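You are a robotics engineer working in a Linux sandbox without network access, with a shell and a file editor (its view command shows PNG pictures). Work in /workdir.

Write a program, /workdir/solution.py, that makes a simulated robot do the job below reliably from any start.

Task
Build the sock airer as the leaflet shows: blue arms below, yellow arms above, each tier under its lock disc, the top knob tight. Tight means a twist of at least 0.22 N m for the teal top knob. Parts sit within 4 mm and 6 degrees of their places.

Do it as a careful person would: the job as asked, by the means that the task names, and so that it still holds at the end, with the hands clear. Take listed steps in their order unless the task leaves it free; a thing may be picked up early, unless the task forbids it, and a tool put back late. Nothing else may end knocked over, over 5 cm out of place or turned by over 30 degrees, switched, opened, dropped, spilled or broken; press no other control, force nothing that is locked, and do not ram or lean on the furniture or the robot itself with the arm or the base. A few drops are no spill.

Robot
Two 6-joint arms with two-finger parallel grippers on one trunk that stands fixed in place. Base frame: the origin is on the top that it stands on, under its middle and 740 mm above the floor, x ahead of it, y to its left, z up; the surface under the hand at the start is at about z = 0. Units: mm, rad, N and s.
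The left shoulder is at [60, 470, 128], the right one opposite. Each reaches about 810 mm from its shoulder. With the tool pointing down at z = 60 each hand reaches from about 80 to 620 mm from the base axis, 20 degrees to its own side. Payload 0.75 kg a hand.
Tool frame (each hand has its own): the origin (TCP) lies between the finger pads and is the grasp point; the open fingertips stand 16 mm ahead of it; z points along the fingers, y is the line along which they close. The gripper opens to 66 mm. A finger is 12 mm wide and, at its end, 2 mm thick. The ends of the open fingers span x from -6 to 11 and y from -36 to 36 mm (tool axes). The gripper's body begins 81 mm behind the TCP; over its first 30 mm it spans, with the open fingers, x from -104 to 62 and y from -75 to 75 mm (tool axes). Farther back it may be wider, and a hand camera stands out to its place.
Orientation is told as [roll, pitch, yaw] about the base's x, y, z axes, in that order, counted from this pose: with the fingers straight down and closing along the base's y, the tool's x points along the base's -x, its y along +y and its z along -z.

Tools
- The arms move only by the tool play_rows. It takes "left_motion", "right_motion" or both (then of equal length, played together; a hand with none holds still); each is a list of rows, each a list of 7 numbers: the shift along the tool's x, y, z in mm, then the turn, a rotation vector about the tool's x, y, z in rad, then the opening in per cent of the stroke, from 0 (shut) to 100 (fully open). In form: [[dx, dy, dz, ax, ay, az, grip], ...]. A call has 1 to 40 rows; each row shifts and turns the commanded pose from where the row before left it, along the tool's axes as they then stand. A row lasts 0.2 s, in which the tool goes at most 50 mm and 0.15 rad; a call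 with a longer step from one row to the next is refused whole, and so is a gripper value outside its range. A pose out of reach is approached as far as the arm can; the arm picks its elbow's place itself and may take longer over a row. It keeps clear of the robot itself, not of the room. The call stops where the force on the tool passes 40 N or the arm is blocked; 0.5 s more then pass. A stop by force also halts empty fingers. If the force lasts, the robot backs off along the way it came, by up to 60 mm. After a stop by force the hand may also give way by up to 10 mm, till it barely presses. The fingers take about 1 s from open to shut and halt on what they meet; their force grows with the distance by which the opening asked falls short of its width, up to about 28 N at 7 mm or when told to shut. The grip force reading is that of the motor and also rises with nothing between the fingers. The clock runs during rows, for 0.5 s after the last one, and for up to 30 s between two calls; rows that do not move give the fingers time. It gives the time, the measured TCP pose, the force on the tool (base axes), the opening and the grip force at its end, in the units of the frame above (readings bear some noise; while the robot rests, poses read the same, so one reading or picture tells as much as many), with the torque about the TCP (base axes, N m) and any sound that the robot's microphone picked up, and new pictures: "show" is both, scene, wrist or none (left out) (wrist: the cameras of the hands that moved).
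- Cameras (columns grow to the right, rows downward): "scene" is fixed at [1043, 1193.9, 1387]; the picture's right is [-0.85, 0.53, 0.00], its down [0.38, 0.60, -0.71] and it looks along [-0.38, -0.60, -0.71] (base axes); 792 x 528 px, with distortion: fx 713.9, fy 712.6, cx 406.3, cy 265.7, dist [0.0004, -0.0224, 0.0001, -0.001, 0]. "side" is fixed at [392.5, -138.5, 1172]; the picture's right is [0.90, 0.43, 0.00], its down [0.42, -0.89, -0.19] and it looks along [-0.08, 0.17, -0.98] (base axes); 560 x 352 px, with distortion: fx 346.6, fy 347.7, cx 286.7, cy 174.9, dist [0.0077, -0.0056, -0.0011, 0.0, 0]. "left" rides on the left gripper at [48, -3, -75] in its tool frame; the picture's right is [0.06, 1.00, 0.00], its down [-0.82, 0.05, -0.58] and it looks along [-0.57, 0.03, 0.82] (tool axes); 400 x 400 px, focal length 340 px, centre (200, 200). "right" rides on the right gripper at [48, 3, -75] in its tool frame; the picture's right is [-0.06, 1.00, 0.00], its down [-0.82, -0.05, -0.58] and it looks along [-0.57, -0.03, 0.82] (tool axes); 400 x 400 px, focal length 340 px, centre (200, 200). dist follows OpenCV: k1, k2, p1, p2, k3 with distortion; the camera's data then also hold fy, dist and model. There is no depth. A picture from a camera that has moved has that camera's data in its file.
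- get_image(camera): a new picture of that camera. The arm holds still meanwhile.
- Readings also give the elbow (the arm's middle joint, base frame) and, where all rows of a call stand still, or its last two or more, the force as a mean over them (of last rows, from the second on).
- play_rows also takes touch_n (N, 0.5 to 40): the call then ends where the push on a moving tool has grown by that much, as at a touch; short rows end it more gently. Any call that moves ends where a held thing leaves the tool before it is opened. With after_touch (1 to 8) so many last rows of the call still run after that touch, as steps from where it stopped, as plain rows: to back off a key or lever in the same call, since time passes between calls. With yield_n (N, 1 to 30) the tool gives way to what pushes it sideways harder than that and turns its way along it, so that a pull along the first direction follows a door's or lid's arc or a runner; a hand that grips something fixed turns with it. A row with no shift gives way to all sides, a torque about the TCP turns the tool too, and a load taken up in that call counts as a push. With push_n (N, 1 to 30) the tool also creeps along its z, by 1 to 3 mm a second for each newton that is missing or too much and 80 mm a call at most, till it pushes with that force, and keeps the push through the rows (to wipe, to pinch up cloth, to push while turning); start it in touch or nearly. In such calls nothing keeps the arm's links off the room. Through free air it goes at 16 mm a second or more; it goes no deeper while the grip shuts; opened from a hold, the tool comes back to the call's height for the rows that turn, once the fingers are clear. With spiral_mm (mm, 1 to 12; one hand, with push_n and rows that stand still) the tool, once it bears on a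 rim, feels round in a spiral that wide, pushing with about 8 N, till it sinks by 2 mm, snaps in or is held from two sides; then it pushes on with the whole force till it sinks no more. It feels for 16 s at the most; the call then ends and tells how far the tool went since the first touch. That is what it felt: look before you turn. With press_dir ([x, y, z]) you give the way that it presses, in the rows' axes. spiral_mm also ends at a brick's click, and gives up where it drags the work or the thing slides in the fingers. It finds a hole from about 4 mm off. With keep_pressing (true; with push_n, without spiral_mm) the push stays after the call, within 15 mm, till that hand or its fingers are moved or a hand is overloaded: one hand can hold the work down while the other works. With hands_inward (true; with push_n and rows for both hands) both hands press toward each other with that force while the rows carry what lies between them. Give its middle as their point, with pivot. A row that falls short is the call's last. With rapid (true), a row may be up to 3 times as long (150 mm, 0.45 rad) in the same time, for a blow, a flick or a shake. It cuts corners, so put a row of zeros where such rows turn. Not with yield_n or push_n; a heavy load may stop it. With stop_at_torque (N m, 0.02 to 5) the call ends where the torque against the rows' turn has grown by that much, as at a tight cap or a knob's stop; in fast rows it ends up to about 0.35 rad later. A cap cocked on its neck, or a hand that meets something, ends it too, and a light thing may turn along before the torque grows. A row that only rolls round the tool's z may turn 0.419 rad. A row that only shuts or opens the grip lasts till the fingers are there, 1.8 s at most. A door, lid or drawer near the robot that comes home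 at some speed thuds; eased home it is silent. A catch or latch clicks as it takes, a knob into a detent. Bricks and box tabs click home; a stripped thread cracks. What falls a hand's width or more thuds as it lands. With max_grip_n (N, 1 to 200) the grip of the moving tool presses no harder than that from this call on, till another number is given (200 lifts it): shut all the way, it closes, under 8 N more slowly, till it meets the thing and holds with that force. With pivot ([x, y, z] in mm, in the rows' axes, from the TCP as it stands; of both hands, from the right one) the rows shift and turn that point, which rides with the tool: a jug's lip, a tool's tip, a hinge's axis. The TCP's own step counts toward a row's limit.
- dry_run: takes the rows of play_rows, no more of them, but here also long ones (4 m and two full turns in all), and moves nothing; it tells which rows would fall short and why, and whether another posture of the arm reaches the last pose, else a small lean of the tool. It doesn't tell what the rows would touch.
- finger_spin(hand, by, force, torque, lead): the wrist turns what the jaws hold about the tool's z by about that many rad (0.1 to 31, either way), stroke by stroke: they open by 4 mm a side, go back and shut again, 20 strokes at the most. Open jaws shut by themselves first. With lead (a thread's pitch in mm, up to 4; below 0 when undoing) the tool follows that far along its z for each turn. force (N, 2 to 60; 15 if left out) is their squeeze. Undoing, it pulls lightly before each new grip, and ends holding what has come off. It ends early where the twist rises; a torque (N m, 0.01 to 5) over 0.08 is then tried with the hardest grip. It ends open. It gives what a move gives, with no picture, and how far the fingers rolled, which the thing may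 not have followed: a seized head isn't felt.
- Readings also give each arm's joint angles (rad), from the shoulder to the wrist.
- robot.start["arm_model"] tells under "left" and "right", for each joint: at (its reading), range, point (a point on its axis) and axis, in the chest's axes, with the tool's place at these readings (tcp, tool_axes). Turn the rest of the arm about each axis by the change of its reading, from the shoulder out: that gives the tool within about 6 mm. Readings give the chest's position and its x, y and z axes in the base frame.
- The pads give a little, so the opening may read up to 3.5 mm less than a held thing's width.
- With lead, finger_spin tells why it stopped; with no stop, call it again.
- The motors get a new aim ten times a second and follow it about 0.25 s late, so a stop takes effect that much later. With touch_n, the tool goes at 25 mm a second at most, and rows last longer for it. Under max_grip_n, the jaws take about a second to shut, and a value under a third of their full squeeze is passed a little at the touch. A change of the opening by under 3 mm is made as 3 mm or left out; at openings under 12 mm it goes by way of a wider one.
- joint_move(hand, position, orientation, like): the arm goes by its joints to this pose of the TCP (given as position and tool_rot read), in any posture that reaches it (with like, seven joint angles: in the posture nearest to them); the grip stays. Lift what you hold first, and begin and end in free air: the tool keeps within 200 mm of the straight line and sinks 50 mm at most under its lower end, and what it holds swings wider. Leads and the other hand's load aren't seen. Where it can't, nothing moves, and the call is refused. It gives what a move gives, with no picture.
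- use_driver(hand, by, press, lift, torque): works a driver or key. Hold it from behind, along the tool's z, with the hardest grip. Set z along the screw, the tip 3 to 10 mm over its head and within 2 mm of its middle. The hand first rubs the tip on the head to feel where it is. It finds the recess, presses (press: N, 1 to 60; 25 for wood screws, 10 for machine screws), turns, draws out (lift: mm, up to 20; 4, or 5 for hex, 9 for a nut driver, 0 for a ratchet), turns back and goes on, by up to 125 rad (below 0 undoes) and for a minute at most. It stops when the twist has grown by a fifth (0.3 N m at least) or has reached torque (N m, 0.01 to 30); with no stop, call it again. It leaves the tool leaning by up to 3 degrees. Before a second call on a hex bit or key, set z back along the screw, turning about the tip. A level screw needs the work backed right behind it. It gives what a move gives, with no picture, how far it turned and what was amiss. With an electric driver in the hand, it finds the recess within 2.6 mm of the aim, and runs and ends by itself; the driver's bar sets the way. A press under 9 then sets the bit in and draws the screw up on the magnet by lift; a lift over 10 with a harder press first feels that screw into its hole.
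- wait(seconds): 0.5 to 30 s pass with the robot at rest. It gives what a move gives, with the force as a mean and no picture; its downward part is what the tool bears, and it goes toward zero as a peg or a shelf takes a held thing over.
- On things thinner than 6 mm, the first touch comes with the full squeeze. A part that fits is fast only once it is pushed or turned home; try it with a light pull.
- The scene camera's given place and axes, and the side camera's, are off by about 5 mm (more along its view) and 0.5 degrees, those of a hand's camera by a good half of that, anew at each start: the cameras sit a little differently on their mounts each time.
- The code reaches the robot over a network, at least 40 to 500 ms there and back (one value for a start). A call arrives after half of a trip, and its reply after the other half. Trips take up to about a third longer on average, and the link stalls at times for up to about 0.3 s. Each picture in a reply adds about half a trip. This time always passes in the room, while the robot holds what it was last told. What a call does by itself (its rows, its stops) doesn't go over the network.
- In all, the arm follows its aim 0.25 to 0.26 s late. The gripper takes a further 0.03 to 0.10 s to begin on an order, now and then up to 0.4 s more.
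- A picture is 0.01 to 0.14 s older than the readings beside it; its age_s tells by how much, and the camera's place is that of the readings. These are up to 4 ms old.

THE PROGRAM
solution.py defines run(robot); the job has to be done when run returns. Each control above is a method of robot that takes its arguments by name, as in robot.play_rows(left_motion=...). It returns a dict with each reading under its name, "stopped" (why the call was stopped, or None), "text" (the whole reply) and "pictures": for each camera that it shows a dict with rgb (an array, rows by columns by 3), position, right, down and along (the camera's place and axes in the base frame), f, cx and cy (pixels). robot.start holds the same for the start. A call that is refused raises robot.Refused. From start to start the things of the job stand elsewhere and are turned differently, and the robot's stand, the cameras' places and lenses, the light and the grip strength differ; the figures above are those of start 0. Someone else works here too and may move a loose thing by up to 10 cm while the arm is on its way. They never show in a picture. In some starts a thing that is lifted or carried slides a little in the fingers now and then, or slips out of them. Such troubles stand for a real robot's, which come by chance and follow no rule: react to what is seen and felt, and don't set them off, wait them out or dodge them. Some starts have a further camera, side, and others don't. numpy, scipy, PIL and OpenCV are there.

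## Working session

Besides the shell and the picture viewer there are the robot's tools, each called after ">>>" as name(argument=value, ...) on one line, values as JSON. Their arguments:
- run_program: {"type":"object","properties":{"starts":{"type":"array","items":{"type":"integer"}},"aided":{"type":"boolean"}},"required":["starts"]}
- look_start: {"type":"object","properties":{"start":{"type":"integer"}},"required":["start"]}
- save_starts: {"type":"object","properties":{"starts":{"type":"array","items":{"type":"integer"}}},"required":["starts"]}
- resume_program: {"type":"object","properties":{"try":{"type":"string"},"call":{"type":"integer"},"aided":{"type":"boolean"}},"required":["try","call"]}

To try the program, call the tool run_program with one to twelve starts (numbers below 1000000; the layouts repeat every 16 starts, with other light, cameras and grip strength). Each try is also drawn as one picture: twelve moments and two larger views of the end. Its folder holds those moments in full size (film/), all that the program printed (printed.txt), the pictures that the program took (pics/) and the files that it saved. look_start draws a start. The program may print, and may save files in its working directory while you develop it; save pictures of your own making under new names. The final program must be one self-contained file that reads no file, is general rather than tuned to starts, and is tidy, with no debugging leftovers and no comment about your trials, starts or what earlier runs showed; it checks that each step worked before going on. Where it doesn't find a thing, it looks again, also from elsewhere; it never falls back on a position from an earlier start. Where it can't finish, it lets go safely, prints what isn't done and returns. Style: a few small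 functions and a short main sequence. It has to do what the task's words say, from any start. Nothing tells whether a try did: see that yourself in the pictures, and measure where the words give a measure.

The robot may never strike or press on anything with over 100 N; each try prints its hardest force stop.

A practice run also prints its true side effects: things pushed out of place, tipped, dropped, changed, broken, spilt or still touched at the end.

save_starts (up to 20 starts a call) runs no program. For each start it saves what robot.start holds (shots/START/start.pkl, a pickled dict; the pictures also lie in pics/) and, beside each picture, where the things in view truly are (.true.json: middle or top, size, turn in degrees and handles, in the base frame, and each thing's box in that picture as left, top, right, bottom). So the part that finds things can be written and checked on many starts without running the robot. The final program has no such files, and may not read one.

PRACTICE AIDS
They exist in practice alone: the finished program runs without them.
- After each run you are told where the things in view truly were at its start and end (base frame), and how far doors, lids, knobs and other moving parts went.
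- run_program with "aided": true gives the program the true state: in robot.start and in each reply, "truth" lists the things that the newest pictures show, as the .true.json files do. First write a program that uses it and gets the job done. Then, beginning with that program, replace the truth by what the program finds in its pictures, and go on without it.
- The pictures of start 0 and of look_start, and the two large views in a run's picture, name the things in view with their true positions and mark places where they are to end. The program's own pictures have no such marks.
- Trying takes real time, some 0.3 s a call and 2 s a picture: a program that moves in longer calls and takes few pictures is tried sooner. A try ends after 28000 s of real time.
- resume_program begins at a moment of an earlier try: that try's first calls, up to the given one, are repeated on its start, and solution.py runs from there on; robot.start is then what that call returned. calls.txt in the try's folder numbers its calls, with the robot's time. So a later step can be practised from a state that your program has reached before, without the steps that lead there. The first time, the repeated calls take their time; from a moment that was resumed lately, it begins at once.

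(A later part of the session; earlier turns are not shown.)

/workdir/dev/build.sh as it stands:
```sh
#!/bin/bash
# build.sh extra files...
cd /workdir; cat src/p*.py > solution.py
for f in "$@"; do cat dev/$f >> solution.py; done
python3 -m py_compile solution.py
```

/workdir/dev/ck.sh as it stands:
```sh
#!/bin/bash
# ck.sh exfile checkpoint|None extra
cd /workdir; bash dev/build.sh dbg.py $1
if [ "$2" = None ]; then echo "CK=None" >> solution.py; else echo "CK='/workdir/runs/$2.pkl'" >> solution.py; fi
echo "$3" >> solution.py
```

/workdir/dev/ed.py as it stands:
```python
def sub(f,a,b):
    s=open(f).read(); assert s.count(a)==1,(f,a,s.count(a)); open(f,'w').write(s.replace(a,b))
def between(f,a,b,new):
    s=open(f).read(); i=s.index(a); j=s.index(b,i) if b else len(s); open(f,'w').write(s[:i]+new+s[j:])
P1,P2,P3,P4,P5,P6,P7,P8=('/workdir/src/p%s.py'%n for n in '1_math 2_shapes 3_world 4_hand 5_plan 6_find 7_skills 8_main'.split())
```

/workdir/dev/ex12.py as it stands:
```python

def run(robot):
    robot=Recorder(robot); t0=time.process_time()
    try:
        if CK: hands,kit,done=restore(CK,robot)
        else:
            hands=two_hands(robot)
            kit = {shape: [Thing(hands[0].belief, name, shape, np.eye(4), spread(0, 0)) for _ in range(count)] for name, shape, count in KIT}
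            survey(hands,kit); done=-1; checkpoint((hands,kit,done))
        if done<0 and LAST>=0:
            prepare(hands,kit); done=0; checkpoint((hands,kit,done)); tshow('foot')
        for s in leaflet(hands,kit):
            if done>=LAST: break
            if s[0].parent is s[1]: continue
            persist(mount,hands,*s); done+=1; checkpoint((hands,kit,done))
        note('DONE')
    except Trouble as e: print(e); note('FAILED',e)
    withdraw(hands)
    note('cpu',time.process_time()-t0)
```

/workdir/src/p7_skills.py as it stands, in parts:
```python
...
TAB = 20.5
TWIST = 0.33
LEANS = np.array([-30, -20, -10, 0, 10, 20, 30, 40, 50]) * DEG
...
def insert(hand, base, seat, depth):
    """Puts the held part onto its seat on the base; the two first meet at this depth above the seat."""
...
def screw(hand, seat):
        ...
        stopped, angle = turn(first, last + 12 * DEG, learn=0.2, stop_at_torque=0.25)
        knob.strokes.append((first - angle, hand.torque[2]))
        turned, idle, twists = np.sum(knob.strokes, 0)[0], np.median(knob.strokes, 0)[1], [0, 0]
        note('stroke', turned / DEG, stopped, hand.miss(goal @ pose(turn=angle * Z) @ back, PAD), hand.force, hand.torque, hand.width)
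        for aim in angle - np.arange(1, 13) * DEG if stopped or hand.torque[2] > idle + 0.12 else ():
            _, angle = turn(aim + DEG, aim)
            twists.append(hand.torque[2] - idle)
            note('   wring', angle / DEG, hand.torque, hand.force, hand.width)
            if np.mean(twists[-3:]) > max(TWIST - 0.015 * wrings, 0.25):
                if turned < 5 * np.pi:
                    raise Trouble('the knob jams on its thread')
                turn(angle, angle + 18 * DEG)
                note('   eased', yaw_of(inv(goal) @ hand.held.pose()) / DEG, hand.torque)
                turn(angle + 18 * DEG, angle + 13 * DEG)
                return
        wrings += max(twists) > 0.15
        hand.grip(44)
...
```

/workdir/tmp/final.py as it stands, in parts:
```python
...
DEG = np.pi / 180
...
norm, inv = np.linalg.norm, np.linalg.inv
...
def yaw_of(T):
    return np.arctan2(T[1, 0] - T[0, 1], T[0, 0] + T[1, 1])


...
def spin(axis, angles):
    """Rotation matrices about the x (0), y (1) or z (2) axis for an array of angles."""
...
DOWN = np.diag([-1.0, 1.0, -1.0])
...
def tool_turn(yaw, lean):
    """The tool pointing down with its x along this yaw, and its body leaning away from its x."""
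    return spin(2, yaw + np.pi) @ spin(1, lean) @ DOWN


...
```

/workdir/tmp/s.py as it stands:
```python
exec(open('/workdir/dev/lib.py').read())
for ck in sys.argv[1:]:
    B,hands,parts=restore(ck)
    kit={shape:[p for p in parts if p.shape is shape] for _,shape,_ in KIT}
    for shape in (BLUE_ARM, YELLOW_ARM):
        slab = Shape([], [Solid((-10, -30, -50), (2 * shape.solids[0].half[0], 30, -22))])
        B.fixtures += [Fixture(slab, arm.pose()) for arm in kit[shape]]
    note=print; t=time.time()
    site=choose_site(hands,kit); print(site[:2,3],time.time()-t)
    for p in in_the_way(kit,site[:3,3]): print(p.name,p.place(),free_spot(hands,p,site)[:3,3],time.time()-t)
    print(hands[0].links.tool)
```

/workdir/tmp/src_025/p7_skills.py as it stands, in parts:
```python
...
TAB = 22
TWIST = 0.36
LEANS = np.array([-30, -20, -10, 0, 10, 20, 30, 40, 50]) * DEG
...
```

```bash
cd /workdir && head -16 runs/031_start32/printed.txt | cut -c1-200; ls runs/031_start32/pics | head -4
```

```text
tool z [ 0.    0.88 -0.47] x [-0.   -0.47 -0.88]
wrung 16 [('long airer p', 144.0, 129.0), ('white hub', 85.0, 161.0), ('short airer ', -165.0, 267.0), ('white hub', -106.0, 292.0)] None
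816 16 [('long airer p', 147.0, 129.0), ('white hub', 88.0, 161.0), ('short airer ', -147.0, 267.0), ('white hub', -88.0, 292.0)] (-0.09, 2.204)
817 16 [('long airer p', 147.0, 129.0), ('white hub', 88.0, 161.0), ('short airer ', -152.0, 267.0), ('white hub', -93.0, 292.0)] (0.1, 2.131)
818 16 [('long airer p', 147.0, 129.0), ('white hub', 88.0, 161.0), ('short airer ', -152.0, 267.0), ('white hub', -93.0, 292.0)] (0.01, 2.124)
regrip 16 [('long airer p', 147.0, 129.0), ('white hub', 88.0, 161.0), ('short airer ', -152.0, 267.0), ('white hub', -93.0, 292.0)] None
tighten 16 [('long airer p', 147.0, 129.0), ('white hub', 88.0, 161.0), ('short airer ', -153.0, 267.0), ('white hub', -94.0, 292.0)] (0.07, 2.101)
tighten 16 [('long airer p', 147.0, 129.0), ('white hub', 88.0, 161.0), ('short airer ', -155.0, 267.0), ('white hub', -96.0, 292.0)] (0.06, 2.073)
tighten 16 [('long airer p', 147.0, 129.0), ('white hub', 88.0, 161.0), ('short airer ', -156.0, 267.0), ('white hub', -97.0, 292.0)] (0.08, 2.054)
tighten 16 [('long airer p', 147.0, 129.0), ('white hub', 87.0, 161.0), ('short airer ', -158.0, 267.0), ('white hub', -99.0, 292.0)] (0.11, 2.021)
tighten 16 [('long airer p', 146.0, 129.0), ('white hub', 87.0, 161.0), ('short airer ', -159.0, 267.0), ('white hub', -100.0, 292.0)] (0.15, 1.997)
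tighten 16 [('long airer p', 146.0, 129.0), ('white hub', 86.0, 161.0), ('short airer ', -160.0, 267.0), ('white hub', -101.0, 292.0)] (0.22, 1.97)
tighten 16 [('long airer p', 145.0, 129.0), ('white hub', 86.0, 161.0), ('short airer ', -162.0, 267.0), ('white hub', -103.0, 292.0)] (0.21, 1.937)
tighten 16 [('long airer p', 145.0, 129.0), ('white hub', 86.0, 161.0), ('short airer ', -162.0, 267.0), ('white hub', -103.0, 292.0)] (0.18, 1.888)
undo 16 [('long airer p', 146.0, 129.0), ('white hub', 86.0, 161.0), ('short airer ', -161.0, 267.0), ('white hub', -102.0, 292.0)] (0.04, 1.894)
undo 16 [('long airer p', 146.0, 129.0), ('white hub', 87.0, 161.0), ('short airer ', -159.0, 267.0), ('white hub', -100.0, 292.0)] (0.05, 1.925)
874_right.json
874_right.png
876_right.json
876_right.png
```

```bash
cd /workdir && cat > dev/ex18.py <<'EOF'

def run(robot):
    R=spin(0,78*DEG)@tool_turn(-np.pi/2,0)
    ang=Rotation.from_matrix(R@DOWN).as_euler('xyz')
    r=robot.joint_move(hand='right',position=[300,-250,340],orientation=ang.tolist())
    out=open('out.txt','w')
    def tr(tag,r):
        t=robot.get_image(camera='right')['truth']
        y={x['name'][:9]:x['yaw'] for x in t}
        k=[x['yaw'] for x in t if 'knob' in x['name']]; p=[x['yaw'] for x in t if 'short airer' in x['name']]
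        T=Rotation.from_euler('xyz', r['left_tool_rot']).as_matrix() @ DOWN
        tq=np.mean([robot.play_rows(left_motion=[[0]*7]*2)['left_ft_torque'][2] for _ in range(2)]+[r['left_ft_torque'][2]])
        print(tag,len(t),k,p,(k[0]-p[0])%360 if k and p else None,'tool %.1f'%(yaw_of(T@inv(DOWN))/DEG),'tq %.2f'%tq,file=out,flush=True)
        return T
    T=tr('wrung',r)
    def turn(a):
        return robot.play_rows(left_motion=[[0,0,0,*map(float,T[2]*a*DEG),0]],pivot=[3,0,12])
    for k in range(6): T=tr('back .5',turn(.5))
    for k in range(22): T=tr('back 2.5',turn(2.5))
    for k in range(30): T=tr('fwd 2.5',turn(-2.5))
EOF
bash dev/build.sh dbg.py ex18.py
```

```text
(no output)
```

>>> resume_program(try="030_start32", call=815, aided=true)

```text
start 32: the program ran to its end; ended at 1998 s after 236 calls; force stops 0; side effects: sa knob is still touched; picture: runs/032_start32/film.png
truly, at the start (base frame, mm): airer foot middle [220.0, 150.0, 31.0], turned 90.0 degrees; teal drip dish middle [47.0, -190.0, 15.0], turned -97.0 degrees; long airer pole middle [8.0, 246.0, 111.0], turned 113.0 degrees; white hub middle [310.0, -6.0, 12.0], turned 55.0 degrees; long blue arm middle [417.0, -188.0, 33.0], turned 84.0 degrees; long blue arm middle [373.0, -183.0, 33.0], turned 84.0 degrees; long blue arm middle [329.0, -178.0, 33.0], turned 84.0 degrees; long blue arm middle [285.0, -173.0, 33.0], turned 84.0 degrees; long blue arm middle [242.0, -169.0, 33.0], turned 84.0 degrees; long blue arm middle [198.0, -164.0, 33.0], turned 84.0 degrees; grey lock disc middle [147.0, 331.0, 5.0], turned -111.0 degrees; short airer pole middle [-20.0, 311.0, 88.0], turned 113.0 degrees; white hub middle [455.0, 133.0, 12.0], turned -144.0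 degrees; short yellow arm middle [431.0, 412.0, 33.0], turned 88.0 degrees; short yellow arm middle [387.0, 413.0, 33.0], turned 88.0 degrees; short yellow arm middle [343.0, 415.0, 33.0], turned 88.0 degrees
truly, at the end (base frame, mm): airer foot middle [168.0, 51.0, 31.0], turned 91.0 degrees; teal drip dish middle [169.0, 51.0, 37.0], turned 131.0 degrees; long airer pole middle [168.0, 51.0, 129.0], turned 143.0 degrees; white hub middle [168.0, 51.0, 161.0], turned 84.0 degrees; long blue arm middle [159.0, -33.0, 156.0], turned -96.0 degrees; long blue arm middle [90.0, 17.0, 156.0], turned -156.0 degrees; long blue arm middle [236.0, 2.0, 156.0], turned -36.0 degrees; long blue arm middle [99.0, 101.0, 156.0], turned 144.0 degrees; long blue arm middle [245.0, 86.0, 156.0], turned 24.0 degrees; long blue arm middle [177.0, 136.0, 156.0], turned 84.0 degrees; grey lock disc middle [169.0, 51.0, 190.0], turned 103.0 degrees; short airer pole middle [169.0, 52.0, 267.0], turned -168.0 degrees; white hub middle [169.0, 52.0, 292.0], turned -109.0 degrees; short yellow arm middle [189.0, 110.0, 289.0], turned 71.0 degrees; short yellow arm middle [128.0, 99.0, 289.0], turned 131.0 degrees; short yellow arm middle [229.0, 64.0, 289.0], turned 11.0 degrees
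```

```bash
cd /workdir && cat runs/032_start32/out.txt
```

```text
wrung 16 [] [-165.0] None tool 40.9 tq 0.37
back .5 16 [] [-164.0] None tool 40.9 tq 0.30
back .5 16 [] [-164.0] None tool 41.1 tq 0.20
back .5 16 [] [-163.0] None tool 41.6 tq 0.14
back .5 16 [] [-162.0] None tool 41.6 tq 0.17
back .5 16 [] [-162.0] None tool 41.8 tq 0.13
back .5 16 [] [-161.0] None tool 42.3 tq 0.15
back 2.5 16 [] [-159.0] None tool 44.2 tq -0.03
back 2.5 16 [] [-157.0] None tool 46.4 tq -0.02
back 2.5 16 [] [-154.0] None tool 49.1 tq -0.02
back 2.5 16 [] [-152.0] None tool 50.9 tq -0.04
back 2.5 16 [] [-150.0] None tool 53.6 tq -0.04
back 2.5 16 [] [-147.0] None tool 56.0 tq -0.06
back 2.5 16 [] [-145.0] None tool 58.2 tq -0.09
back 2.5 16 [] [-143.0] None tool 60.4 tq -0.13
back 2.5 16 [] [-142.0] None tool 62.3 tq -0.14
back 2.5 16 [] [-139.0] None tool 65.0 tq -0.20
back 2.5 16 [] [-138.0] None tool 67.0 tq -0.23
back 2.5 16 [] [-137.0] None tool 69.2 tq -0.27
back 2.5 16 [] [-136.0] None tool 71.4 tq -0.33
back 2.5 16 [] [-135.0] None tool 73.9 tq -0.33
back 2.5 16 [] [-135.0] None tool 75.9 tq -0.37
back 2.5 16 [] [-134.0] None tool 78.7 tq -0.35
back 2.5 16 [] [-134.0] None tool 81.1 tq -0.30
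back 2.5 16 [] [-136.0] None tool 84.1 tq -0.24
back 2.5 16 [] [-137.0] None tool 86.8 tq -0.19
back 2.5 16 [] [-137.0] None tool 89.5 tq -0.18
back 2.5 16 [] [-138.0] None tool 91.9 tq -0.18
back 2.5 16 [] [-138.0] None tool 94.2 tq -0.15
fwd 2.5 16 [] [-140.0] None tool 93.5 tq -0.04
fwd 2.5 16 [] [-141.0] None tool 91.9 tq 0.01
fwd 2.5 16 [] [-144.0] None tool 89.5 tq 0.02
fwd 2.5 16 [] [-146.0] None tool 87.1 tq 0.05
fwd 2.5 16 [] [-148.0] None tool 84.9 tq 0.06
fwd 2.5 16 [] [-151.0] None tool 82.4 tq 0.08
fwd 2.5 16 [] [-153.0] None tool 79.9 tq 0.03
fwd 2.5 16 [] [-155.0] None tool 77.2 tq 0.11
fwd 2.5 16 [] [-158.0] None tool 74.9 tq 0.06
fwd 2.5 16 [] [-159.0] None tool 72.6 tq 0.11
fwd 2.5 16 [] [-160.0] None tool 70.1 tq 0.15
fwd 2.5 16 [] [-160.0] None tool 67.7 tq 0.15
fwd 2.5 16 [] [-160.0] None tool 65.9 tq 0.18
fwd 2.5 16 [] [-161.0] None tool 63.0 tq 0.16
fwd 2.5 16 [] [-161.0] None tool 60.9 tq 0.20
fwd 2.5 16 [] [-161.0] None tool 58.6 tq 0.21
fwd 2.5 16 [] [-161.0] None tool 56.3 tq 0.23
fwd 2.5 16 [] [-162.0] None tool 54.0 tq 0.26
fwd 2.5 16 [] [-162.0] None tool 51.8 tq 0.24
fwd 2.5 16 [] [-162.0] None tool 49.5 tq 0.30
fwd 2.5 16 [] [-164.0] None tool 47.1 tq 0.33
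fwd 2.5 16 [] [-165.0] None tool 45.0 tq 0.39
fwd 2.5 16 [] [-166.0] None tool 42.6 tq 0.46
fwd 2.5 16 [] [-166.0] None tool 40.5 tq 0.46
fwd 2.5 16 [] [-167.0] None tool 37.8 tq 0.49
fwd 2.5 16 [] [-167.0] None tool 35.6 tq 0.52
fwd 2.5 16 [] [-167.0] None tool 33.2 tq 0.52
fwd 2.5 16 [] [-168.0] None tool 31.0 tq 0.54
fwd 2.5 16 [] [-168.0] None tool 28.6 tq 0.54
fwd 2.5 16 [] [-169.0] None tool 26.0 tq 0.60
```

```bash
cd /workdir && python3 - <<'EOF'
import sys; sys.path.insert(0,'dev')
from ed import *
sub(P7,"TWIST = 0.33","TWIST = 0.36")
sub(P7,"max(TWIST - 0.015 * wrings, 0.25)","max(TWIST - 0.02 * wrings, 0.26)")
EOF
bash dev/ck.sh ex12.py None "LAST=20"
```

```text
(no output)
```

>>> run_program(starts=[39,45,49,51,52,53,54,55,56,57,58,59], aided=true)

```text
start 39: the program ran to its end; ended at 2141 s after 919 calls; force stops 0; side effects: none; picture: runs/033_start39/film.png
truly, at the start (base frame, mm): airer foot middle [220.0, 50.0, 31.0], turned 90.0 degrees; teal drip dish middle [49.0, -245.0, 15.0], turned 94.0 degrees; long airer pole middle [107.0, 235.0, 111.0], turned 100.0 degrees; white hub middle [436.0, -52.0, 12.0], turned -97.0 degrees; long blue arm middle [439.0, -248.0, 33.0], turned 88.0 degrees; long blue arm middle [395.0, -247.0, 33.0], turned 88.0 degrees; long blue arm middle [351.0, -245.0, 33.0], turned 88.0 degrees; long blue arm middle [307.0, -244.0, 33.0], turned 88.0 degrees; long blue arm middle [263.0, -242.0, 33.0], turned 88.0 degrees; long blue arm middle [219.0, -241.0, 33.0], turned 88.0 degrees; grey lock disc middle [388.0, 81.0, 5.0], turned -57.0 degrees; short airer pole middle [95.0, 304.0, 88.0], turned 100.0 degrees; white hub middle [354.0, -100.0, 12.0], turned 174.0 degrees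; short yellow arm middle [410.0, 329.0, 33.0], turned 66.0 degrees; short yellow arm middle [370.0, 346.0, 33.0], turned 66.0 degrees; short yellow arm middle [329.0, 364.0, 33.0], turned 66.0 degrees
truly, at the end (base frame, mm): airer foot middle [179.0, 44.0, 31.0], turned 89.0 degrees; teal drip dish middle [179.0, 43.0, 37.0], turned -57.0 degrees; long airer pole middle [179.0, 44.0, 129.0], turned 148.0 degrees; white hub middle [179.0, 45.0, 292.0], turned -97.0 degrees; long blue arm middle [173.0, -40.0, 156.0], turned -94.0 degrees; long blue arm middle [103.0, 7.0, 156.0], turned -154.0 degrees; long blue arm middle [249.0, -3.0, 156.0], turned -34.0 degrees; long blue arm middle [109.0, 92.0, 156.0], turned 146.0 degrees; long blue arm middle [255.0, 81.0, 156.0], turned 26.0 degrees; long blue arm middle [185.0, 129.0, 156.0], turned 86.0 degrees; grey lock disc middle [179.0, 45.0, 321.0], turned 77.0 degrees; short airer pole middle [179.0, 45.0, 267.0], turned 148.0 degrees; white hub middle [179.0, 44.0, 161.0], turned -94.0 degrees; short yellow arm middle [186.0, 107.0, 289.0], turned 84.0 degrees; short yellow arm middle [122.0, 20.0, 289.0], turned -157.0 degrees; short yellow arm middle [172.0, -17.0, 289.0], turned -97.0 degrees
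Trouble: the lock disc has slipped out

start 45: the program ran to its end; ended at 2505 s after 962 calls; force stops 4, the hardest at 55 N; side effects: none; picture: runs/033_start45/film.png
truly, at the start (base frame, mm): airer foot middle [216.0, 84.0, 31.0], turned 89.0 degrees; teal drip dish middle [56.0, -196.0, 15.0], turned 94.0 degrees; long airer pole middle [3.0, 232.0, 111.0], turned 103.0 degrees; white hub middle [334.0, -153.0, 12.0], turned -94.0 degrees; long blue arm middle [445.0, -285.0, 33.0], turned 92.0 degrees; long blue arm middle [401.0, -287.0, 33.0], turned 92.0 degrees; long blue arm middle [357.0, -288.0, 33.0], turned 92.0 degrees; long blue arm middle [313.0, -290.0, 33.0], turned 92.0 degrees; long blue arm middle [269.0, -291.0, 33.0], turned 92.0 degrees; long blue arm middle [225.0, -293.0, 33.0], turned 92.0 degrees; grey lock disc middle [229.0, -67.0, 5.0], turned 9.0 degrees; short airer pole middle [-13.0, 301.0, 88.0], turned 103.0 degrees; white hub middle [387.0, -13.0, 12.0], turned 58.0 degrees; short yellow arm middle [388.0, 234.0, 33.0], turned 86.0 degrees; short yellow arm middle [344.0, 237.0, 33.0], turned 86.0 degrees; short yellow arm middle [300.0, 240.0, 33.0], turned 86.0 degrees
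truly, at the end (base frame, mm): airer foot middle [180.0, 19.0, 31.0], turned 82.0 degrees; teal drip dish middle [180.0, 19.0, 37.0], turned -37.0 degrees; long airer pole middle [180.0, 18.0, 129.0], turned 18.0 degrees; white hub middle [374.0, 140.0, 85.0], turned 123.0 degrees; long blue arm middle [156.0, -63.0, 156.0], turned -107.0 degrees; long blue arm middle [97.0, -1.0, 156.0], turned -167.0 degrees; long blue arm middle [238.0, -43.0, 156.0], turned -47.0 degrees; long blue arm middle [121.0, 80.0, 156.0], turned 133.0 degrees; long blue arm middle [262.0, 38.0, 156.0], turned 14.0 degrees; long blue arm middle [204.0, 100.0, 156.0], turned 73.0 degrees; grey lock disc middle [179.0, 18.0, 191.0], turned 66.0 degrees; short airer pole middle [359.0, 136.0, 65.0], turned -169.0 degrees; white hub middle [180.0, 18.0, 161.0], turned 73.0 degrees; short yellow arm middle [357.0, 84.0, 105.0], turned -105.0 degrees; short yellow arm middle [421.0, 145.0, 46.0], turned 6.0 degrees; short yellow arm middle [405.0, 89.0, 68.0], turned -56.0 degrees
Trouble: the foot is not where it was
Trouble: lost hold of the knob
Trouble: no way to move the knob
Trouble: the short pole is not where it was
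Trouble: the right hand met something
Trouble: the knob is not where it was put
Trouble: the knob is not where it was
Trouble: the short pole is not where it was
Trouble: the left hand met something
Trouble: the left hand met something
Trouble: the left hand met something
gave up on the knob

start 49: the program ran to its end; ended at 1789 s after 818 calls; force stops 0; side effects: none; picture: runs/033_start49/film.png
truly, at the start (base frame, mm): airer foot middle [179.0, 46.0, 31.0], turned 78.0 degrees; teal drip dish middle [19.0, -203.0, 15.0], turned 94.0 degrees; long airer pole middle [6.0, 212.0, 111.0], turned 58.0 degrees; white hub middle [396.0, 1.0, 12.0], turned 166.0 degrees; long blue arm middle [416.0, -313.0, 33.0], turned 82.0 degrees; long blue arm middle [373.0, -307.0, 33.0], turned 82.0 degrees; long blue arm middle [329.0, -301.0, 33.0], turned 82.0 degrees; long blue arm middle [285.0, -295.0, 33.0], turned 82.0 degrees; long blue arm middle [242.0, -289.0, 33.0], turned 82.0 degrees; long blue arm middle [198.0, -283.0, 33.0], turned 82.0 degrees; grey lock disc middle [157.0, 233.0, 5.0], turned 23.0 degrees; short airer pole middle [43.0, 272.0, 88.0], turned 58.0 degrees; white hub middle [385.0, 109.0, 12.0], turned 62.0 degrees; short yellow arm middle [446.0, 337.0, 33.0], turned 92.0 degrees; short yellow arm middle [402.0, 335.0, 33.0], turned 92.0 degrees; short yellow arm middle [358.0, 334.0, 33.0], turned 92.0 degrees
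truly, at the end (base frame, mm): airer foot middle [179.0, 46.0, 31.0], turned 78.0 degrees; teal drip dish middle [179.0, 46.0, 37.0], turned -173.0 degrees; long airer pole middle [179.0, 46.0, 129.0], turned 74.0 degrees; white hub middle [179.0, 46.0, 292.0], turned 73.0 degrees; long blue arm middle [154.0, -35.0, 156.0], turned -107.0 degrees; long blue arm middle [96.0, 27.0, 156.0], turned -167.0 degrees; long blue arm middle [121.0, 108.0, 156.0], turned 133.0 degrees; long blue arm middle [261.0, 65.0, 156.0], turned 13.0 degrees; long blue arm middle [203.0, 127.0, 156.0], turned 73.0 degrees; long blue arm middle [237.0, -16.0, 156.0], turned -47.0 degrees; grey lock disc middle [179.0, 46.0, 191.0], turned -174.0 degrees; short airer pole middle [179.0, 46.0, 267.0], turned 75.0 degrees; white hub middle [179.0, 46.0, 161.0], turned 133.0 degrees; short yellow arm middle [197.0, 105.0, 290.0], turned 73.0 degrees; short yellow arm middle [240.0, 59.0, 290.0], turned 13.0 degrees; short yellow arm middle [118.0, 32.0, 289.0], turned -167.0 degrees
Trouble: the short pole has slipped out

start 51: the program ran to its end; ended at 2009 s after 892 calls; force stops 0; side effects: none; picture: runs/033_start51/film.png
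truly, at the start (base frame, mm): airer foot middle [222.0, 1.0, 31.0], turned 180.0 degrees; teal drip dish middle [-1.0, -184.0, 15.0], turned 82.0 degrees; long airer pole middle [-16.0, 110.0, 111.0], turned 75.0 degrees; white hub middle [375.0, -45.0, 12.0], turned 153.0 degrees; long blue arm middle [380.0, -209.0, 33.0], turned 112.0 degrees; long blue arm middle [339.0, -225.0, 33.0], turned 112.0 degrees; long blue arm middle [299.0, -242.0, 33.0], turned 112.0 degrees; long blue arm middle [258.0, -258.0, 33.0], turned 112.0 degrees; long blue arm middle [217.0, -274.0, 33.0], turned 112.0 degrees; long blue arm middle [176.0, -291.0, 33.0], turned 112.0 degrees; grey lock disc middle [365.0, 53.0, 5.0], turned 77.0 degrees; short airer pole middle [2.0, 178.0, 88.0], turned 75.0 degrees; white hub middle [378.0, 150.0, 12.0], turned 62.0 degrees; short yellow arm middle [318.0, 358.0, 33.0], turned 107.0 degrees; short yellow arm middle [276.0, 345.0, 33.0], turned 107.0 degrees; short yellow arm middle [233.0, 333.0, 33.0], turned 107.0 degrees
truly, at the end (base frame, mm): airer foot middle [192.0, 20.0, 31.0], turned 145.0 degrees; teal drip dish middle [192.0, 20.0, 37.0], turned -117.0 degrees; long airer pole middle [192.0, 20.0, 129.0], turned 85.0 degrees; white hub middle [193.0, 20.0, 161.0], turned 84.0 degrees; long blue arm middle [115.0, -13.0, 156.0], turned -156.0 degrees; long blue arm middle [124.0, 71.0, 156.0], turned 144.0 degrees; long blue arm middle [202.0, 105.0, 156.0], turned 84.0 degrees; long blue arm middle [270.0, 54.0, 156.0], turned 24.0 degrees; long blue arm middle [261.0, -30.0, 156.0], turned -36.0 degrees; long blue arm middle [183.0, -64.0, 156.0], turned -96.0 degrees; grey lock disc middle [192.0, 20.0, 321.0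], turned 156.0 degrees; short airer pole middle [192.0, 20.0, 267.0], turned 85.0 degrees; white hub middle [192.0, 20.0, 292.0], turned -155.0 degrees; short yellow arm middle [248.0, 46.0, 289.0], turned 25.0 degrees; short yellow arm middle [135.0, -6.0, 290.0], turned -155.0 degrees; short yellow arm middle [243.0, -16.0, 290.0], turned -35.0 degrees

start 52: the program ran to its end; ended at 2274 s after 961 calls; force stops 0; side effects: none; picture: runs/033_start52/film.png
truly, at the start (base frame, mm): airer foot middle [252.0, -30.0, 31.0], turned -97.0 degrees; teal drip dish middle [-34.0, -266.0, 15.0], turned 16.0 degrees; long airer pole middle [-25.0, 230.0, 111.0], turned 56.0 degrees; white hub middle [427.0, -36.0, 12.0], turned 179.0 degrees; long blue arm middle [438.0, -234.0, 33.0], turned 108.0 degrees; long blue arm middle [396.0, -248.0, 33.0], turned 108.0 degrees; long blue arm middle [354.0, -261.0, 33.0], turned 108.0 degrees; long blue arm middle [312.0, -275.0, 33.0], turned 108.0 degrees; long blue arm middle [271.0, -288.0, 33.0], turned 108.0 degrees; long blue arm middle [229.0, -302.0, 33.0], turned 108.0 degrees; grey lock disc middle [248.0, 134.0, 5.0], turned 118.0 degrees; short airer pole middle [15.0, 288.0, 88.0], turned 56.0 degrees; white hub middle [419.0, 151.0, 12.0], turned 116.0 degrees; short yellow arm middle [373.0, 397.0, 33.0], turned 108.0 degrees; short yellow arm middle [331.0, 383.0, 33.0], turned 108.0 degrees; short yellow arm middle [289.0, 369.0, 33.0], turned 108.0 degrees
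truly, at the end (base frame, mm): airer foot middle [178.0, 44.0, 31.0], turned -88.0 degrees; teal drip dish middle [178.0, 43.0, 37.0], turned -103.0 degrees; long airer pole middle [178.0, 44.0, 129.0], turned 89.0 degrees; white hub middle [178.0, 44.0, 292.0], turned -151.0 degrees; long blue arm middle [176.0, -41.0, 156.0], turned -91.0 degrees; long blue arm middle [103.0, 3.0, 156.0], turned -151.0 degrees; long blue arm middle [250.0, 0.0, 156.0], turned -31.0 degrees; long blue arm middle [252.0, 84.0, 156.0], turned 29.0 degrees; long blue arm middle [179.0, 128.0, 156.0], turned 89.0 degrees; long blue arm middle [105.0, 88.0, 156.0], turned 149.0 degrees; grey lock disc middle [178.0, 44.0, 191.0], turned -86.0 degrees; short airer pole middle [178.0, 44.0, 267.0], turned -31.0 degrees; white hub middle [177.0, 44.0, 161.0], turned 89.0 degrees; short yellow arm middle [124.0, 76.0, 290.0], turned 149.0 degrees; short yellow arm middle [177.0, -17.0, 290.0], turned -91.0 degrees; short yellow arm middle [232.0, 74.0, 289.0], turned 29.0 degrees
Trouble: the long pole has slipped out

start 53: the program ran to its end; ended at 2083 s after 979 calls; force stops 0; side effects: none; picture: runs/033_start53/film.png
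truly, at the start (base frame, mm): airer foot middle [233.0, 62.0, 31.0], turned 92.0 degrees; teal drip dish middle [38.0, -234.0, 15.0], turned 69.0 degrees; long airer pole middle [75.0, 166.0, 111.0], turned 118.0 degrees; white hub middle [410.0, -62.0, 12.0], turned -19.0 degrees; long blue arm middle [450.0, -263.0, 33.0], turned 88.0 degrees; long blue arm middle [406.0, -261.0, 33.0], turned 88.0 degrees; long blue arm middle [362.0, -259.0, 33.0], turned 88.0 degrees; long blue arm middle [318.0, -258.0, 33.0], turned 88.0 degrees; long blue arm middle [274.0, -256.0, 33.0], turned 88.0 degrees; long blue arm middle [230.0, -254.0, 33.0], turned 88.0 degrees; grey lock disc middle [388.0, 123.0, 5.0], turned 36.0 degrees; short airer pole middle [42.0, 228.0, 88.0], turned 118.0 degrees; white hub middle [221.0, -91.0, 12.0], turned 108.0 degrees; short yellow arm middle [439.0, 336.0, 33.0], turned 81.0 degrees; short yellow arm middle [396.0, 343.0, 33.0], turned 81.0 degrees; short yellow arm middle [352.0, 349.0, 33.0], turned 81.0 degrees
truly, at the end (base frame, mm): airer foot middle [174.0, 50.0, 31.0], turned 91.0 degrees; teal drip dish middle [174.0, 49.0, 37.0], turned -96.0 degrees; long airer pole middle [174.0, 51.0, 129.0], turned 31.0 degrees; white hub middle [174.0, 51.0, 292.0], turned 28.0 degrees; long blue arm middle [175.0, -34.0, 156.0], turned -89.0 degrees; long blue arm middle [101.0, 7.0, 156.0], turned -149.0 degrees; long blue arm middle [248.0, 9.0, 156.0], turned -29.0 degrees; long blue arm middle [100.0, 92.0, 156.0], turned 151.0 degrees; long blue arm middle [247.0, 93.0, 156.0], turned 31.0 degrees; long blue arm middle [173.0, 135.0, 156.0], turned 91.0 degrees; grey lock disc middle [175.0, 51.0, 321.0], turned -79.0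 degrees; short airer pole middle [174.0, 50.0, 267.0], turned 30.0 degrees; white hub middle [174.0, 50.0, 161.0], turned -29.0 degrees; short yellow arm middle [176.0, 113.0, 289.0], turned 88.0 degrees; short yellow arm middle [121.0, 83.0, 289.0], turned 148.0 degrees; short yellow arm middle [229.0, 80.0, 289.0], turned 28.0 degrees

start 54: the program ran to its end; ended at 1723 s after 815 calls; force stops 0; side effects: none; picture: runs/033_start54/film.png
truly, at the start (base frame, mm): airer foot middle [247.0, 58.0, 31.0], turned -81.0 degrees; teal drip dish middle [-19.0, -225.0, 15.0], turned 113.0 degrees; long airer pole middle [14.0, 248.0, 111.0], turned 114.0 degrees; white hub middle [339.0, -107.0, 12.0], turned 152.0 degrees; long blue arm middle [374.0, -287.0, 33.0], turned 80.0 degrees; long blue arm middle [331.0, -280.0, 33.0], turned 80.0 degrees; long blue arm middle [287.0, -272.0, 33.0], turned 80.0 degrees; long blue arm middle [244.0, -265.0, 33.0], turned 80.0 degrees; long blue arm middle [201.0, -257.0, 33.0], turned 80.0 degrees; long blue arm middle [157.0, -250.0, 33.0], turned 80.0 degrees; grey lock disc middle [414.0, 10.0, 5.0], turned -53.0 degrees; short airer pole middle [-14.0, 312.0, 88.0], turned 114.0 degrees; white hub middle [160.0, 247.0, 12.0], turned -88.0 degrees; short yellow arm middle [403.0, 366.0, 33.0], turned 96.0 degrees; short yellow arm middle [359.0, 362.0, 33.0], turned 96.0 degrees; short yellow arm middle [315.0, 357.0, 33.0], turned 96.0 degrees
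truly, at the end (base frame, mm): airer foot middle [185.0, 51.0, 31.0], turned -89.0 degrees; teal drip dish middle [185.0, 51.0, 37.0], turned -140.0 degrees; long airer pole middle [185.0, 51.0, 129.0], turned 148.0 degrees; white hub middle [186.0, 51.0, 292.0], turned 148.0 degrees; long blue arm middle [181.0, -34.0, 156.0], turned -93.0 degrees; long blue arm middle [110.0, 12.0, 156.0], turned -153.0 degrees; long blue arm middle [114.0, 96.0, 156.0], turned 147.0 degrees; long blue arm middle [260.0, 90.0, 156.0], turned 27.0 degrees; long blue arm middle [189.0, 135.0, 156.0], turned 87.0 degrees; long blue arm middle [256.0, 5.0, 156.0], turned -33.0 degrees; grey lock disc middle [185.0, 50.0, 321.0], turned -27.0 degrees; short airer pole middle [186.0, 51.0, 267.0], turned -152.0 degrees; white hub middle [185.0, 51.0, 161.0], turned 147.0 degrees; short yellow arm middle [133.0, 84.0, 289.0], turned 148.0 degrees; short yellow arm middle [241.0, 79.0, 289.0], turned 28.0 degrees; short yellow arm middle [131.0, 22.0, 289.0], turned -152.0 degrees

start 55: the program ran to its end; ended at 2047 s after 865 calls; force stops 0; side effects: none; picture: runs/033_start55/film.png
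truly, at the start (base frame, mm): airer foot middle [220.0, 50.0, 31.0], turned 90.0 degrees; teal drip dish middle [49.0, -245.0, 15.0], turned 94.0 degrees; long airer pole middle [107.0, 235.0, 111.0], turned 100.0 degrees; white hub middle [436.0, -52.0, 12.0], turned -97.0 degrees; long blue arm middle [439.0, -248.0, 33.0], turned 88.0 degrees; long blue arm middle [395.0, -247.0, 33.0], turned 88.0 degrees; long blue arm middle [351.0, -245.0, 33.0], turned 88.0 degrees; long blue arm middle [307.0, -244.0, 33.0], turned 88.0 degrees; long blue arm middle [263.0, -242.0, 33.0], turned 88.0 degrees; long blue arm middle [219.0, -241.0, 33.0], turned 88.0 degrees; grey lock disc middle [388.0, 81.0, 5.0], turned -57.0 degrees; short airer pole middle [95.0, 304.0, 88.0], turned 100.0 degrees; white hub middle [354.0, -100.0, 12.0], turned 174.0 degrees; short yellow arm middle [410.0, 329.0, 33.0], turned 66.0 degrees; short yellow arm middle [370.0, 346.0, 33.0], turned 66.0 degrees; short yellow arm middle [329.0, 364.0, 33.0], turned 66.0 degrees
truly, at the end (base frame, mm): airer foot middle [180.0, 49.0, 31.0], turned 89.0 degrees; teal drip dish middle [181.0, 49.0, 37.0], turned -58.0 degrees; long airer pole middle [180.0, 49.0, 129.0], turned 145.0 degrees; white hub middle [180.0, 49.0, 292.0], turned -98.0 degrees; long blue arm middle [172.0, -35.0, 156.0], turned -95.0 degrees; long blue arm middle [103.0, 14.0, 156.0], turned -156.0 degrees; long blue arm middle [249.0, 0.0, 156.0], turned -35.0 degrees; long blue arm middle [111.0, 98.0, 156.0], turned 144.0 degrees; long blue arm middle [257.0, 84.0, 156.0], turned 25.0 degrees; long blue arm middle [188.0, 133.0, 156.0], turned 85.0 degrees; grey lock disc middle [179.0, 48.0, 321.0], turned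 -27.0 degrees; short airer pole middle [180.0, 49.0, 267.0], turned -34.0 degrees; white hub middle [180.0, 49.0, 161.0], turned -95.0 degrees; short yellow arm middle [189.0, 110.0, 290.0], turned 82.0 degrees; short yellow arm middle [122.0, 25.0, 289.0], turned -158.0 degrees; short yellow arm middle [171.0, -13.0, 289.0], turned -98.0 degrees
Trouble: the lock disc is not where it was
Trouble: the yellow arm has slipped out

start 56: the program ran to its end; ended at 1734 s after 804 calls; force stops 0; side effects: none; picture: runs/033_start56/film.png
truly, at the start (base frame, mm): airer foot middle [197.0, 31.0, 31.0], turned 87.0 degrees; teal drip dish middle [26.0, -220.0, 15.0], turned 94.0 degrees; long airer pole middle [13.0, 143.0, 111.0], turned 89.0 degrees; white hub middle [411.0, -113.0, 12.0], turned -56.0 degrees; long blue arm middle [406.0, -269.0, 33.0], turned 88.0 degrees; long blue arm middle [362.0, -267.0, 33.0], turned 88.0 degrees; long blue arm middle [318.0, -266.0, 33.0], turned 88.0 degrees; long blue arm middle [274.0, -264.0, 33.0], turned 88.0 degrees; long blue arm middle [230.0, -262.0, 33.0], turned 88.0 degrees; long blue arm middle [186.0, -261.0, 33.0], turned 88.0 degrees; grey lock disc middle [408.0, -7.0, 5.0], turned -43.0 degrees; short airer pole middle [14.0, 213.0, 88.0], turned 89.0 degrees; white hub middle [400.0, 112.0, 12.0], turned 144.0 degrees; short yellow arm middle [405.0, 320.0, 33.0], turned 87.0 degrees; short yellow arm middle [361.0, 322.0, 33.0], turned 87.0 degrees; short yellow arm middle [317.0, 324.0, 33.0], turned 87.0 degrees
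truly, at the end (base frame, mm): airer foot middle [197.0, 31.0, 31.0], turned 87.0 degrees; teal drip dish middle [197.0, 31.0, 37.0], turned -74.0 degrees; long airer pole middle [197.0, 31.0, 129.0], turned 144.0 degrees; white hub middle [197.0, 31.0, 292.0], turned -96.0 degrees; long blue arm middle [188.0, -54.0, 156.0], turned -96.0 degrees; long blue arm middle [120.0, -3.0, 156.0], turned -156.0 degrees; long blue arm middle [266.0, -20.0, 156.0], turned -36.0 degrees; long blue arm middle [129.0, 81.0, 156.0], turned 144.0 degrees; long blue arm middle [275.0, 64.0, 156.0], turned 24.0 degrees; long blue arm middle [207.0, 115.0, 156.0], turned 84.0 degrees; grey lock disc middle [197.0, 30.0, 321.0], turned -48.0 degrees; short airer pole middle [198.0, 31.0, 267.0], turned 25.0 degrees; white hub middle [198.0, 31.0, 161.0], turned -156.0 degrees; short yellow arm middle [141.0, 5.0, 289.0], turned -156.0 degrees; short yellow arm middle [254.0, 56.0, 289.0], turned 24.0 degrees; short yellow arm middle [248.0, -6.0, 289.0], turned -36.0 degrees

start 57: the program ran to its end; ended at 1992 s after 963 calls; force stops 0; side effects: none; picture: runs/033_start57/film.png
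truly, at the start (base frame, mm): airer foot middle [185.0, 2.0, 31.0], turned 96.0 degrees; teal drip dish middle [19.0, -232.0, 15.0], turned -5.0 degrees; long airer pole middle [-82.0, 112.0, 111.0], turned 79.0 degrees; white hub middle [276.0, -175.0, 12.0], turned 141.0 degrees; long blue arm middle [395.0, -323.0, 33.0], turned 93.0 degrees; long blue arm middle [351.0, -325.0, 33.0], turned 93.0 degrees; long blue arm middle [307.0, -327.0, 33.0], turned 93.0 degrees; long blue arm middle [263.0, -329.0, 33.0], turned 93.0 degrees; long blue arm middle [219.0, -331.0, 33.0], turned 93.0 degrees; long blue arm middle [175.0, -333.0, 33.0], turned 93.0 degrees; grey lock disc middle [340.0, 35.0, 5.0], turned 0.0 degrees; short airer pole middle [-69.0, 181.0, 88.0], turned 79.0 degrees; white hub middle [360.0, -55.0, 12.0], turned 1.0 degrees; short yellow arm middle [347.0, 299.0, 33.0], turned 92.0 degrees; short yellow arm middle [303.0, 297.0, 33.0], turned 92.0 degrees; short yellow arm middle [259.0, 296.0, 33.0], turned 92.0 degrees
truly, at the end (base frame, mm): airer foot middle [185.0, 2.0, 31.0], turned 95.0 degrees; teal drip dish middle [185.0, 2.0, 37.0], turned -163.0 degrees; long airer pole middle [185.0, 2.0, 129.0], turned 35.0 degrees; white hub middle [185.0, 2.0, 292.0], turned -29.0 degrees; long blue arm middle [116.0, -46.0, 156.0], turned -145.0 degrees; long blue arm middle [262.0, -34.0, 156.0], turned -25.0 degrees; long blue arm middle [109.0, 38.0, 156.0], turned 155.0 degrees; long blue arm middle [255.0, 50.0, 156.0], turned 35.0 degrees; long blue arm middle [179.0, 87.0, 156.0], turned 95.0 degrees; long blue arm middle [192.0, -82.0, 156.0], turned -85.0 degrees; grey lock disc middle [186.0, 3.0, 191.0], turned 7.0 degrees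; short airer pole middle [185.0, 2.0, 267.0], turned 156.0 degrees; white hub middle [185.0, 2.0, 161.0], turned 35.0 degrees; short yellow arm middle [132.0, -29.0, 290.0], turned -150.0 degrees; short yellow arm middle [186.0, -60.0, 290.0], turned -89.0 degrees; short yellow arm middle [239.0, -29.0, 290.0], turned -30.0 degrees

start 58: the program ran to its end; ended at 1765 s after 830 calls; force stops 0; side effects: none; picture: runs/033_start58/film.png
truly, at the start (base frame, mm): airer foot middle [186.0, 79.0, 31.0], turned 95.0 degrees; teal drip dish middle [50.0, -187.0, 15.0], turned 96.0 degrees; long airer pole middle [0.0, 231.0, 111.0], turned 116.0 degrees; white hub middle [392.0, -124.0, 12.0], turned 70.0 degrees; long blue arm middle [432.0, -288.0, 33.0], turned 82.0 degrees; long blue arm middle [388.0, -282.0, 33.0], turned 82.0 degrees; long blue arm middle [344.0, -276.0, 33.0], turned 82.0 degrees; long blue arm middle [301.0, -270.0, 33.0], turned 82.0 degrees; long blue arm middle [257.0, -264.0, 33.0], turned 82.0 degrees; long blue arm middle [213.0, -258.0, 33.0], turned 82.0 degrees; grey lock disc middle [258.0, -130.0, 5.0], turned 176.0 degrees; short airer pole middle [-30.0, 294.0, 88.0], turned 116.0 degrees; white hub middle [432.0, 159.0, 12.0], turned 107.0 degrees; short yellow arm middle [374.0, 374.0, 33.0], turned 106.0 degrees; short yellow arm middle [332.0, 361.0, 33.0], turned 106.0 degrees; short yellow arm middle [290.0, 349.0, 33.0], turned 106.0 degrees
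truly, at the end (base frame, mm): airer foot middle [177.0, 52.0, 31.0], turned 89.0 degrees; teal drip dish middle [178.0, 51.0, 37.0], turned -41.0 degrees; long airer pole middle [177.0, 52.0, 129.0], turned 147.0 degrees; white hub middle [177.0, 52.0, 161.0], turned 146.0 degrees; long blue arm middle [171.0, -32.0, 156.0], turned -94.0 degrees; long blue arm middle [101.0, 15.0, 156.0], turned -154.0 degrees; long blue arm middle [247.0, 4.0, 156.0], turned -34.0 degrees; long blue arm middle [107.0, 100.0, 156.0], turned 146.0 degrees; long blue arm middle [253.0, 89.0, 156.0], turned 26.0 degrees; long blue arm middle [183.0, 136.0, 156.0], turned 86.0 degrees; grey lock disc middle [177.0, 52.0, 190.0], turned -62.0 degrees; short airer pole middle [177.0, 52.0, 267.0], turned -153.0 degrees; white hub middle [177.0, 52.0, 292.0], turned 86.0 degrees; short yellow arm middle [233.0, 79.0, 289.0], turned 26.0 degrees; short yellow arm middle [173.0, -10.0, 289.0], turned -94.0 degrees; short yellow arm middle [121.0, 25.0, 289.0], turned -154.0 degrees

start 59: the program ran to its end; ended at 1878 s after 824 calls; force stops 0; side effects: none; picture: runs/033_start59/film.png
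truly, at the start (base frame, mm): airer foot middle [229.0, 24.0, 31.0], turned 93.0 degrees; teal drip dish middle [46.0, -206.0, 15.0], turned 82.0 degrees; long airer pole middle [40.0, 185.0, 111.0], turned 74.0 degrees; white hub middle [411.0, 187.0, 12.0], turned 111.0 degrees; long blue arm middle [423.0, -241.0, 33.0], turned 102.0 degrees; long blue arm middle [380.0, -250.0, 33.0], turned 102.0 degrees; long blue arm middle [337.0, -259.0, 33.0], turned 102.0 degrees; long blue arm middle [294.0, -268.0, 33.0], turned 102.0 degrees; long blue arm middle [251.0, -277.0, 33.0], turned 102.0 degrees; long blue arm middle [208.0, -286.0, 33.0], turned 102.0 degrees; grey lock disc middle [401.0, -53.0, 5.0], turned -146.0 degrees; short airer pole middle [59.0, 252.0, 88.0], turned 74.0 degrees; white hub middle [419.0, 50.0, 12.0], turned 85.0 degrees; short yellow arm middle [404.0, 310.0, 33.0], turned 92.0 degrees; short yellow arm middle [360.0, 309.0, 33.0], turned 92.0 degrees; short yellow arm middle [316.0, 307.0, 33.0], turned 92.0 degrees
truly, at the end (base frame, mm): airer foot middle [171.0, 47.0, 31.0], turned 88.0 degrees; teal drip dish middle [172.0, 47.0, 37.0], turned -100.0 degrees; long airer pole middle [171.0, 47.0, 129.0], turned 84.0 degrees; white hub middle [171.0, 48.0, 292.0], turned -97.0 degrees; long blue arm middle [162.0, -37.0, 156.0], turned -96.0 degrees; long blue arm middle [94.0, 14.0, 156.0], turned -156.0 degrees; long blue arm middle [239.0, -3.0, 156.0], turned -36.0 degrees; long blue arm middle [103.0, 98.0, 156.0], turned 144.0 degrees; long blue arm middle [181.0, 132.0, 156.0], turned 84.0 degrees; long blue arm middle [249.0, 81.0, 156.0], turned 24.0 degrees; grey lock disc middle [171.0, 48.0, 321.0], turned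 -171.0 degrees; short airer pole middle [171.0, 48.0, 267.0], turned -36.0 degrees; white hub middle [171.0, 48.0, 161.0], turned -36.0 degrees; short yellow arm middle [113.0, 23.0, 289.0], turned -157.0 degrees; short yellow arm middle [221.0, 11.0, 289.0], turned -36.0 degrees; short yellow arm middle [178.0, 109.0, 289.0], turned 83.0 degrees
Trouble: the foot is not where it was
```

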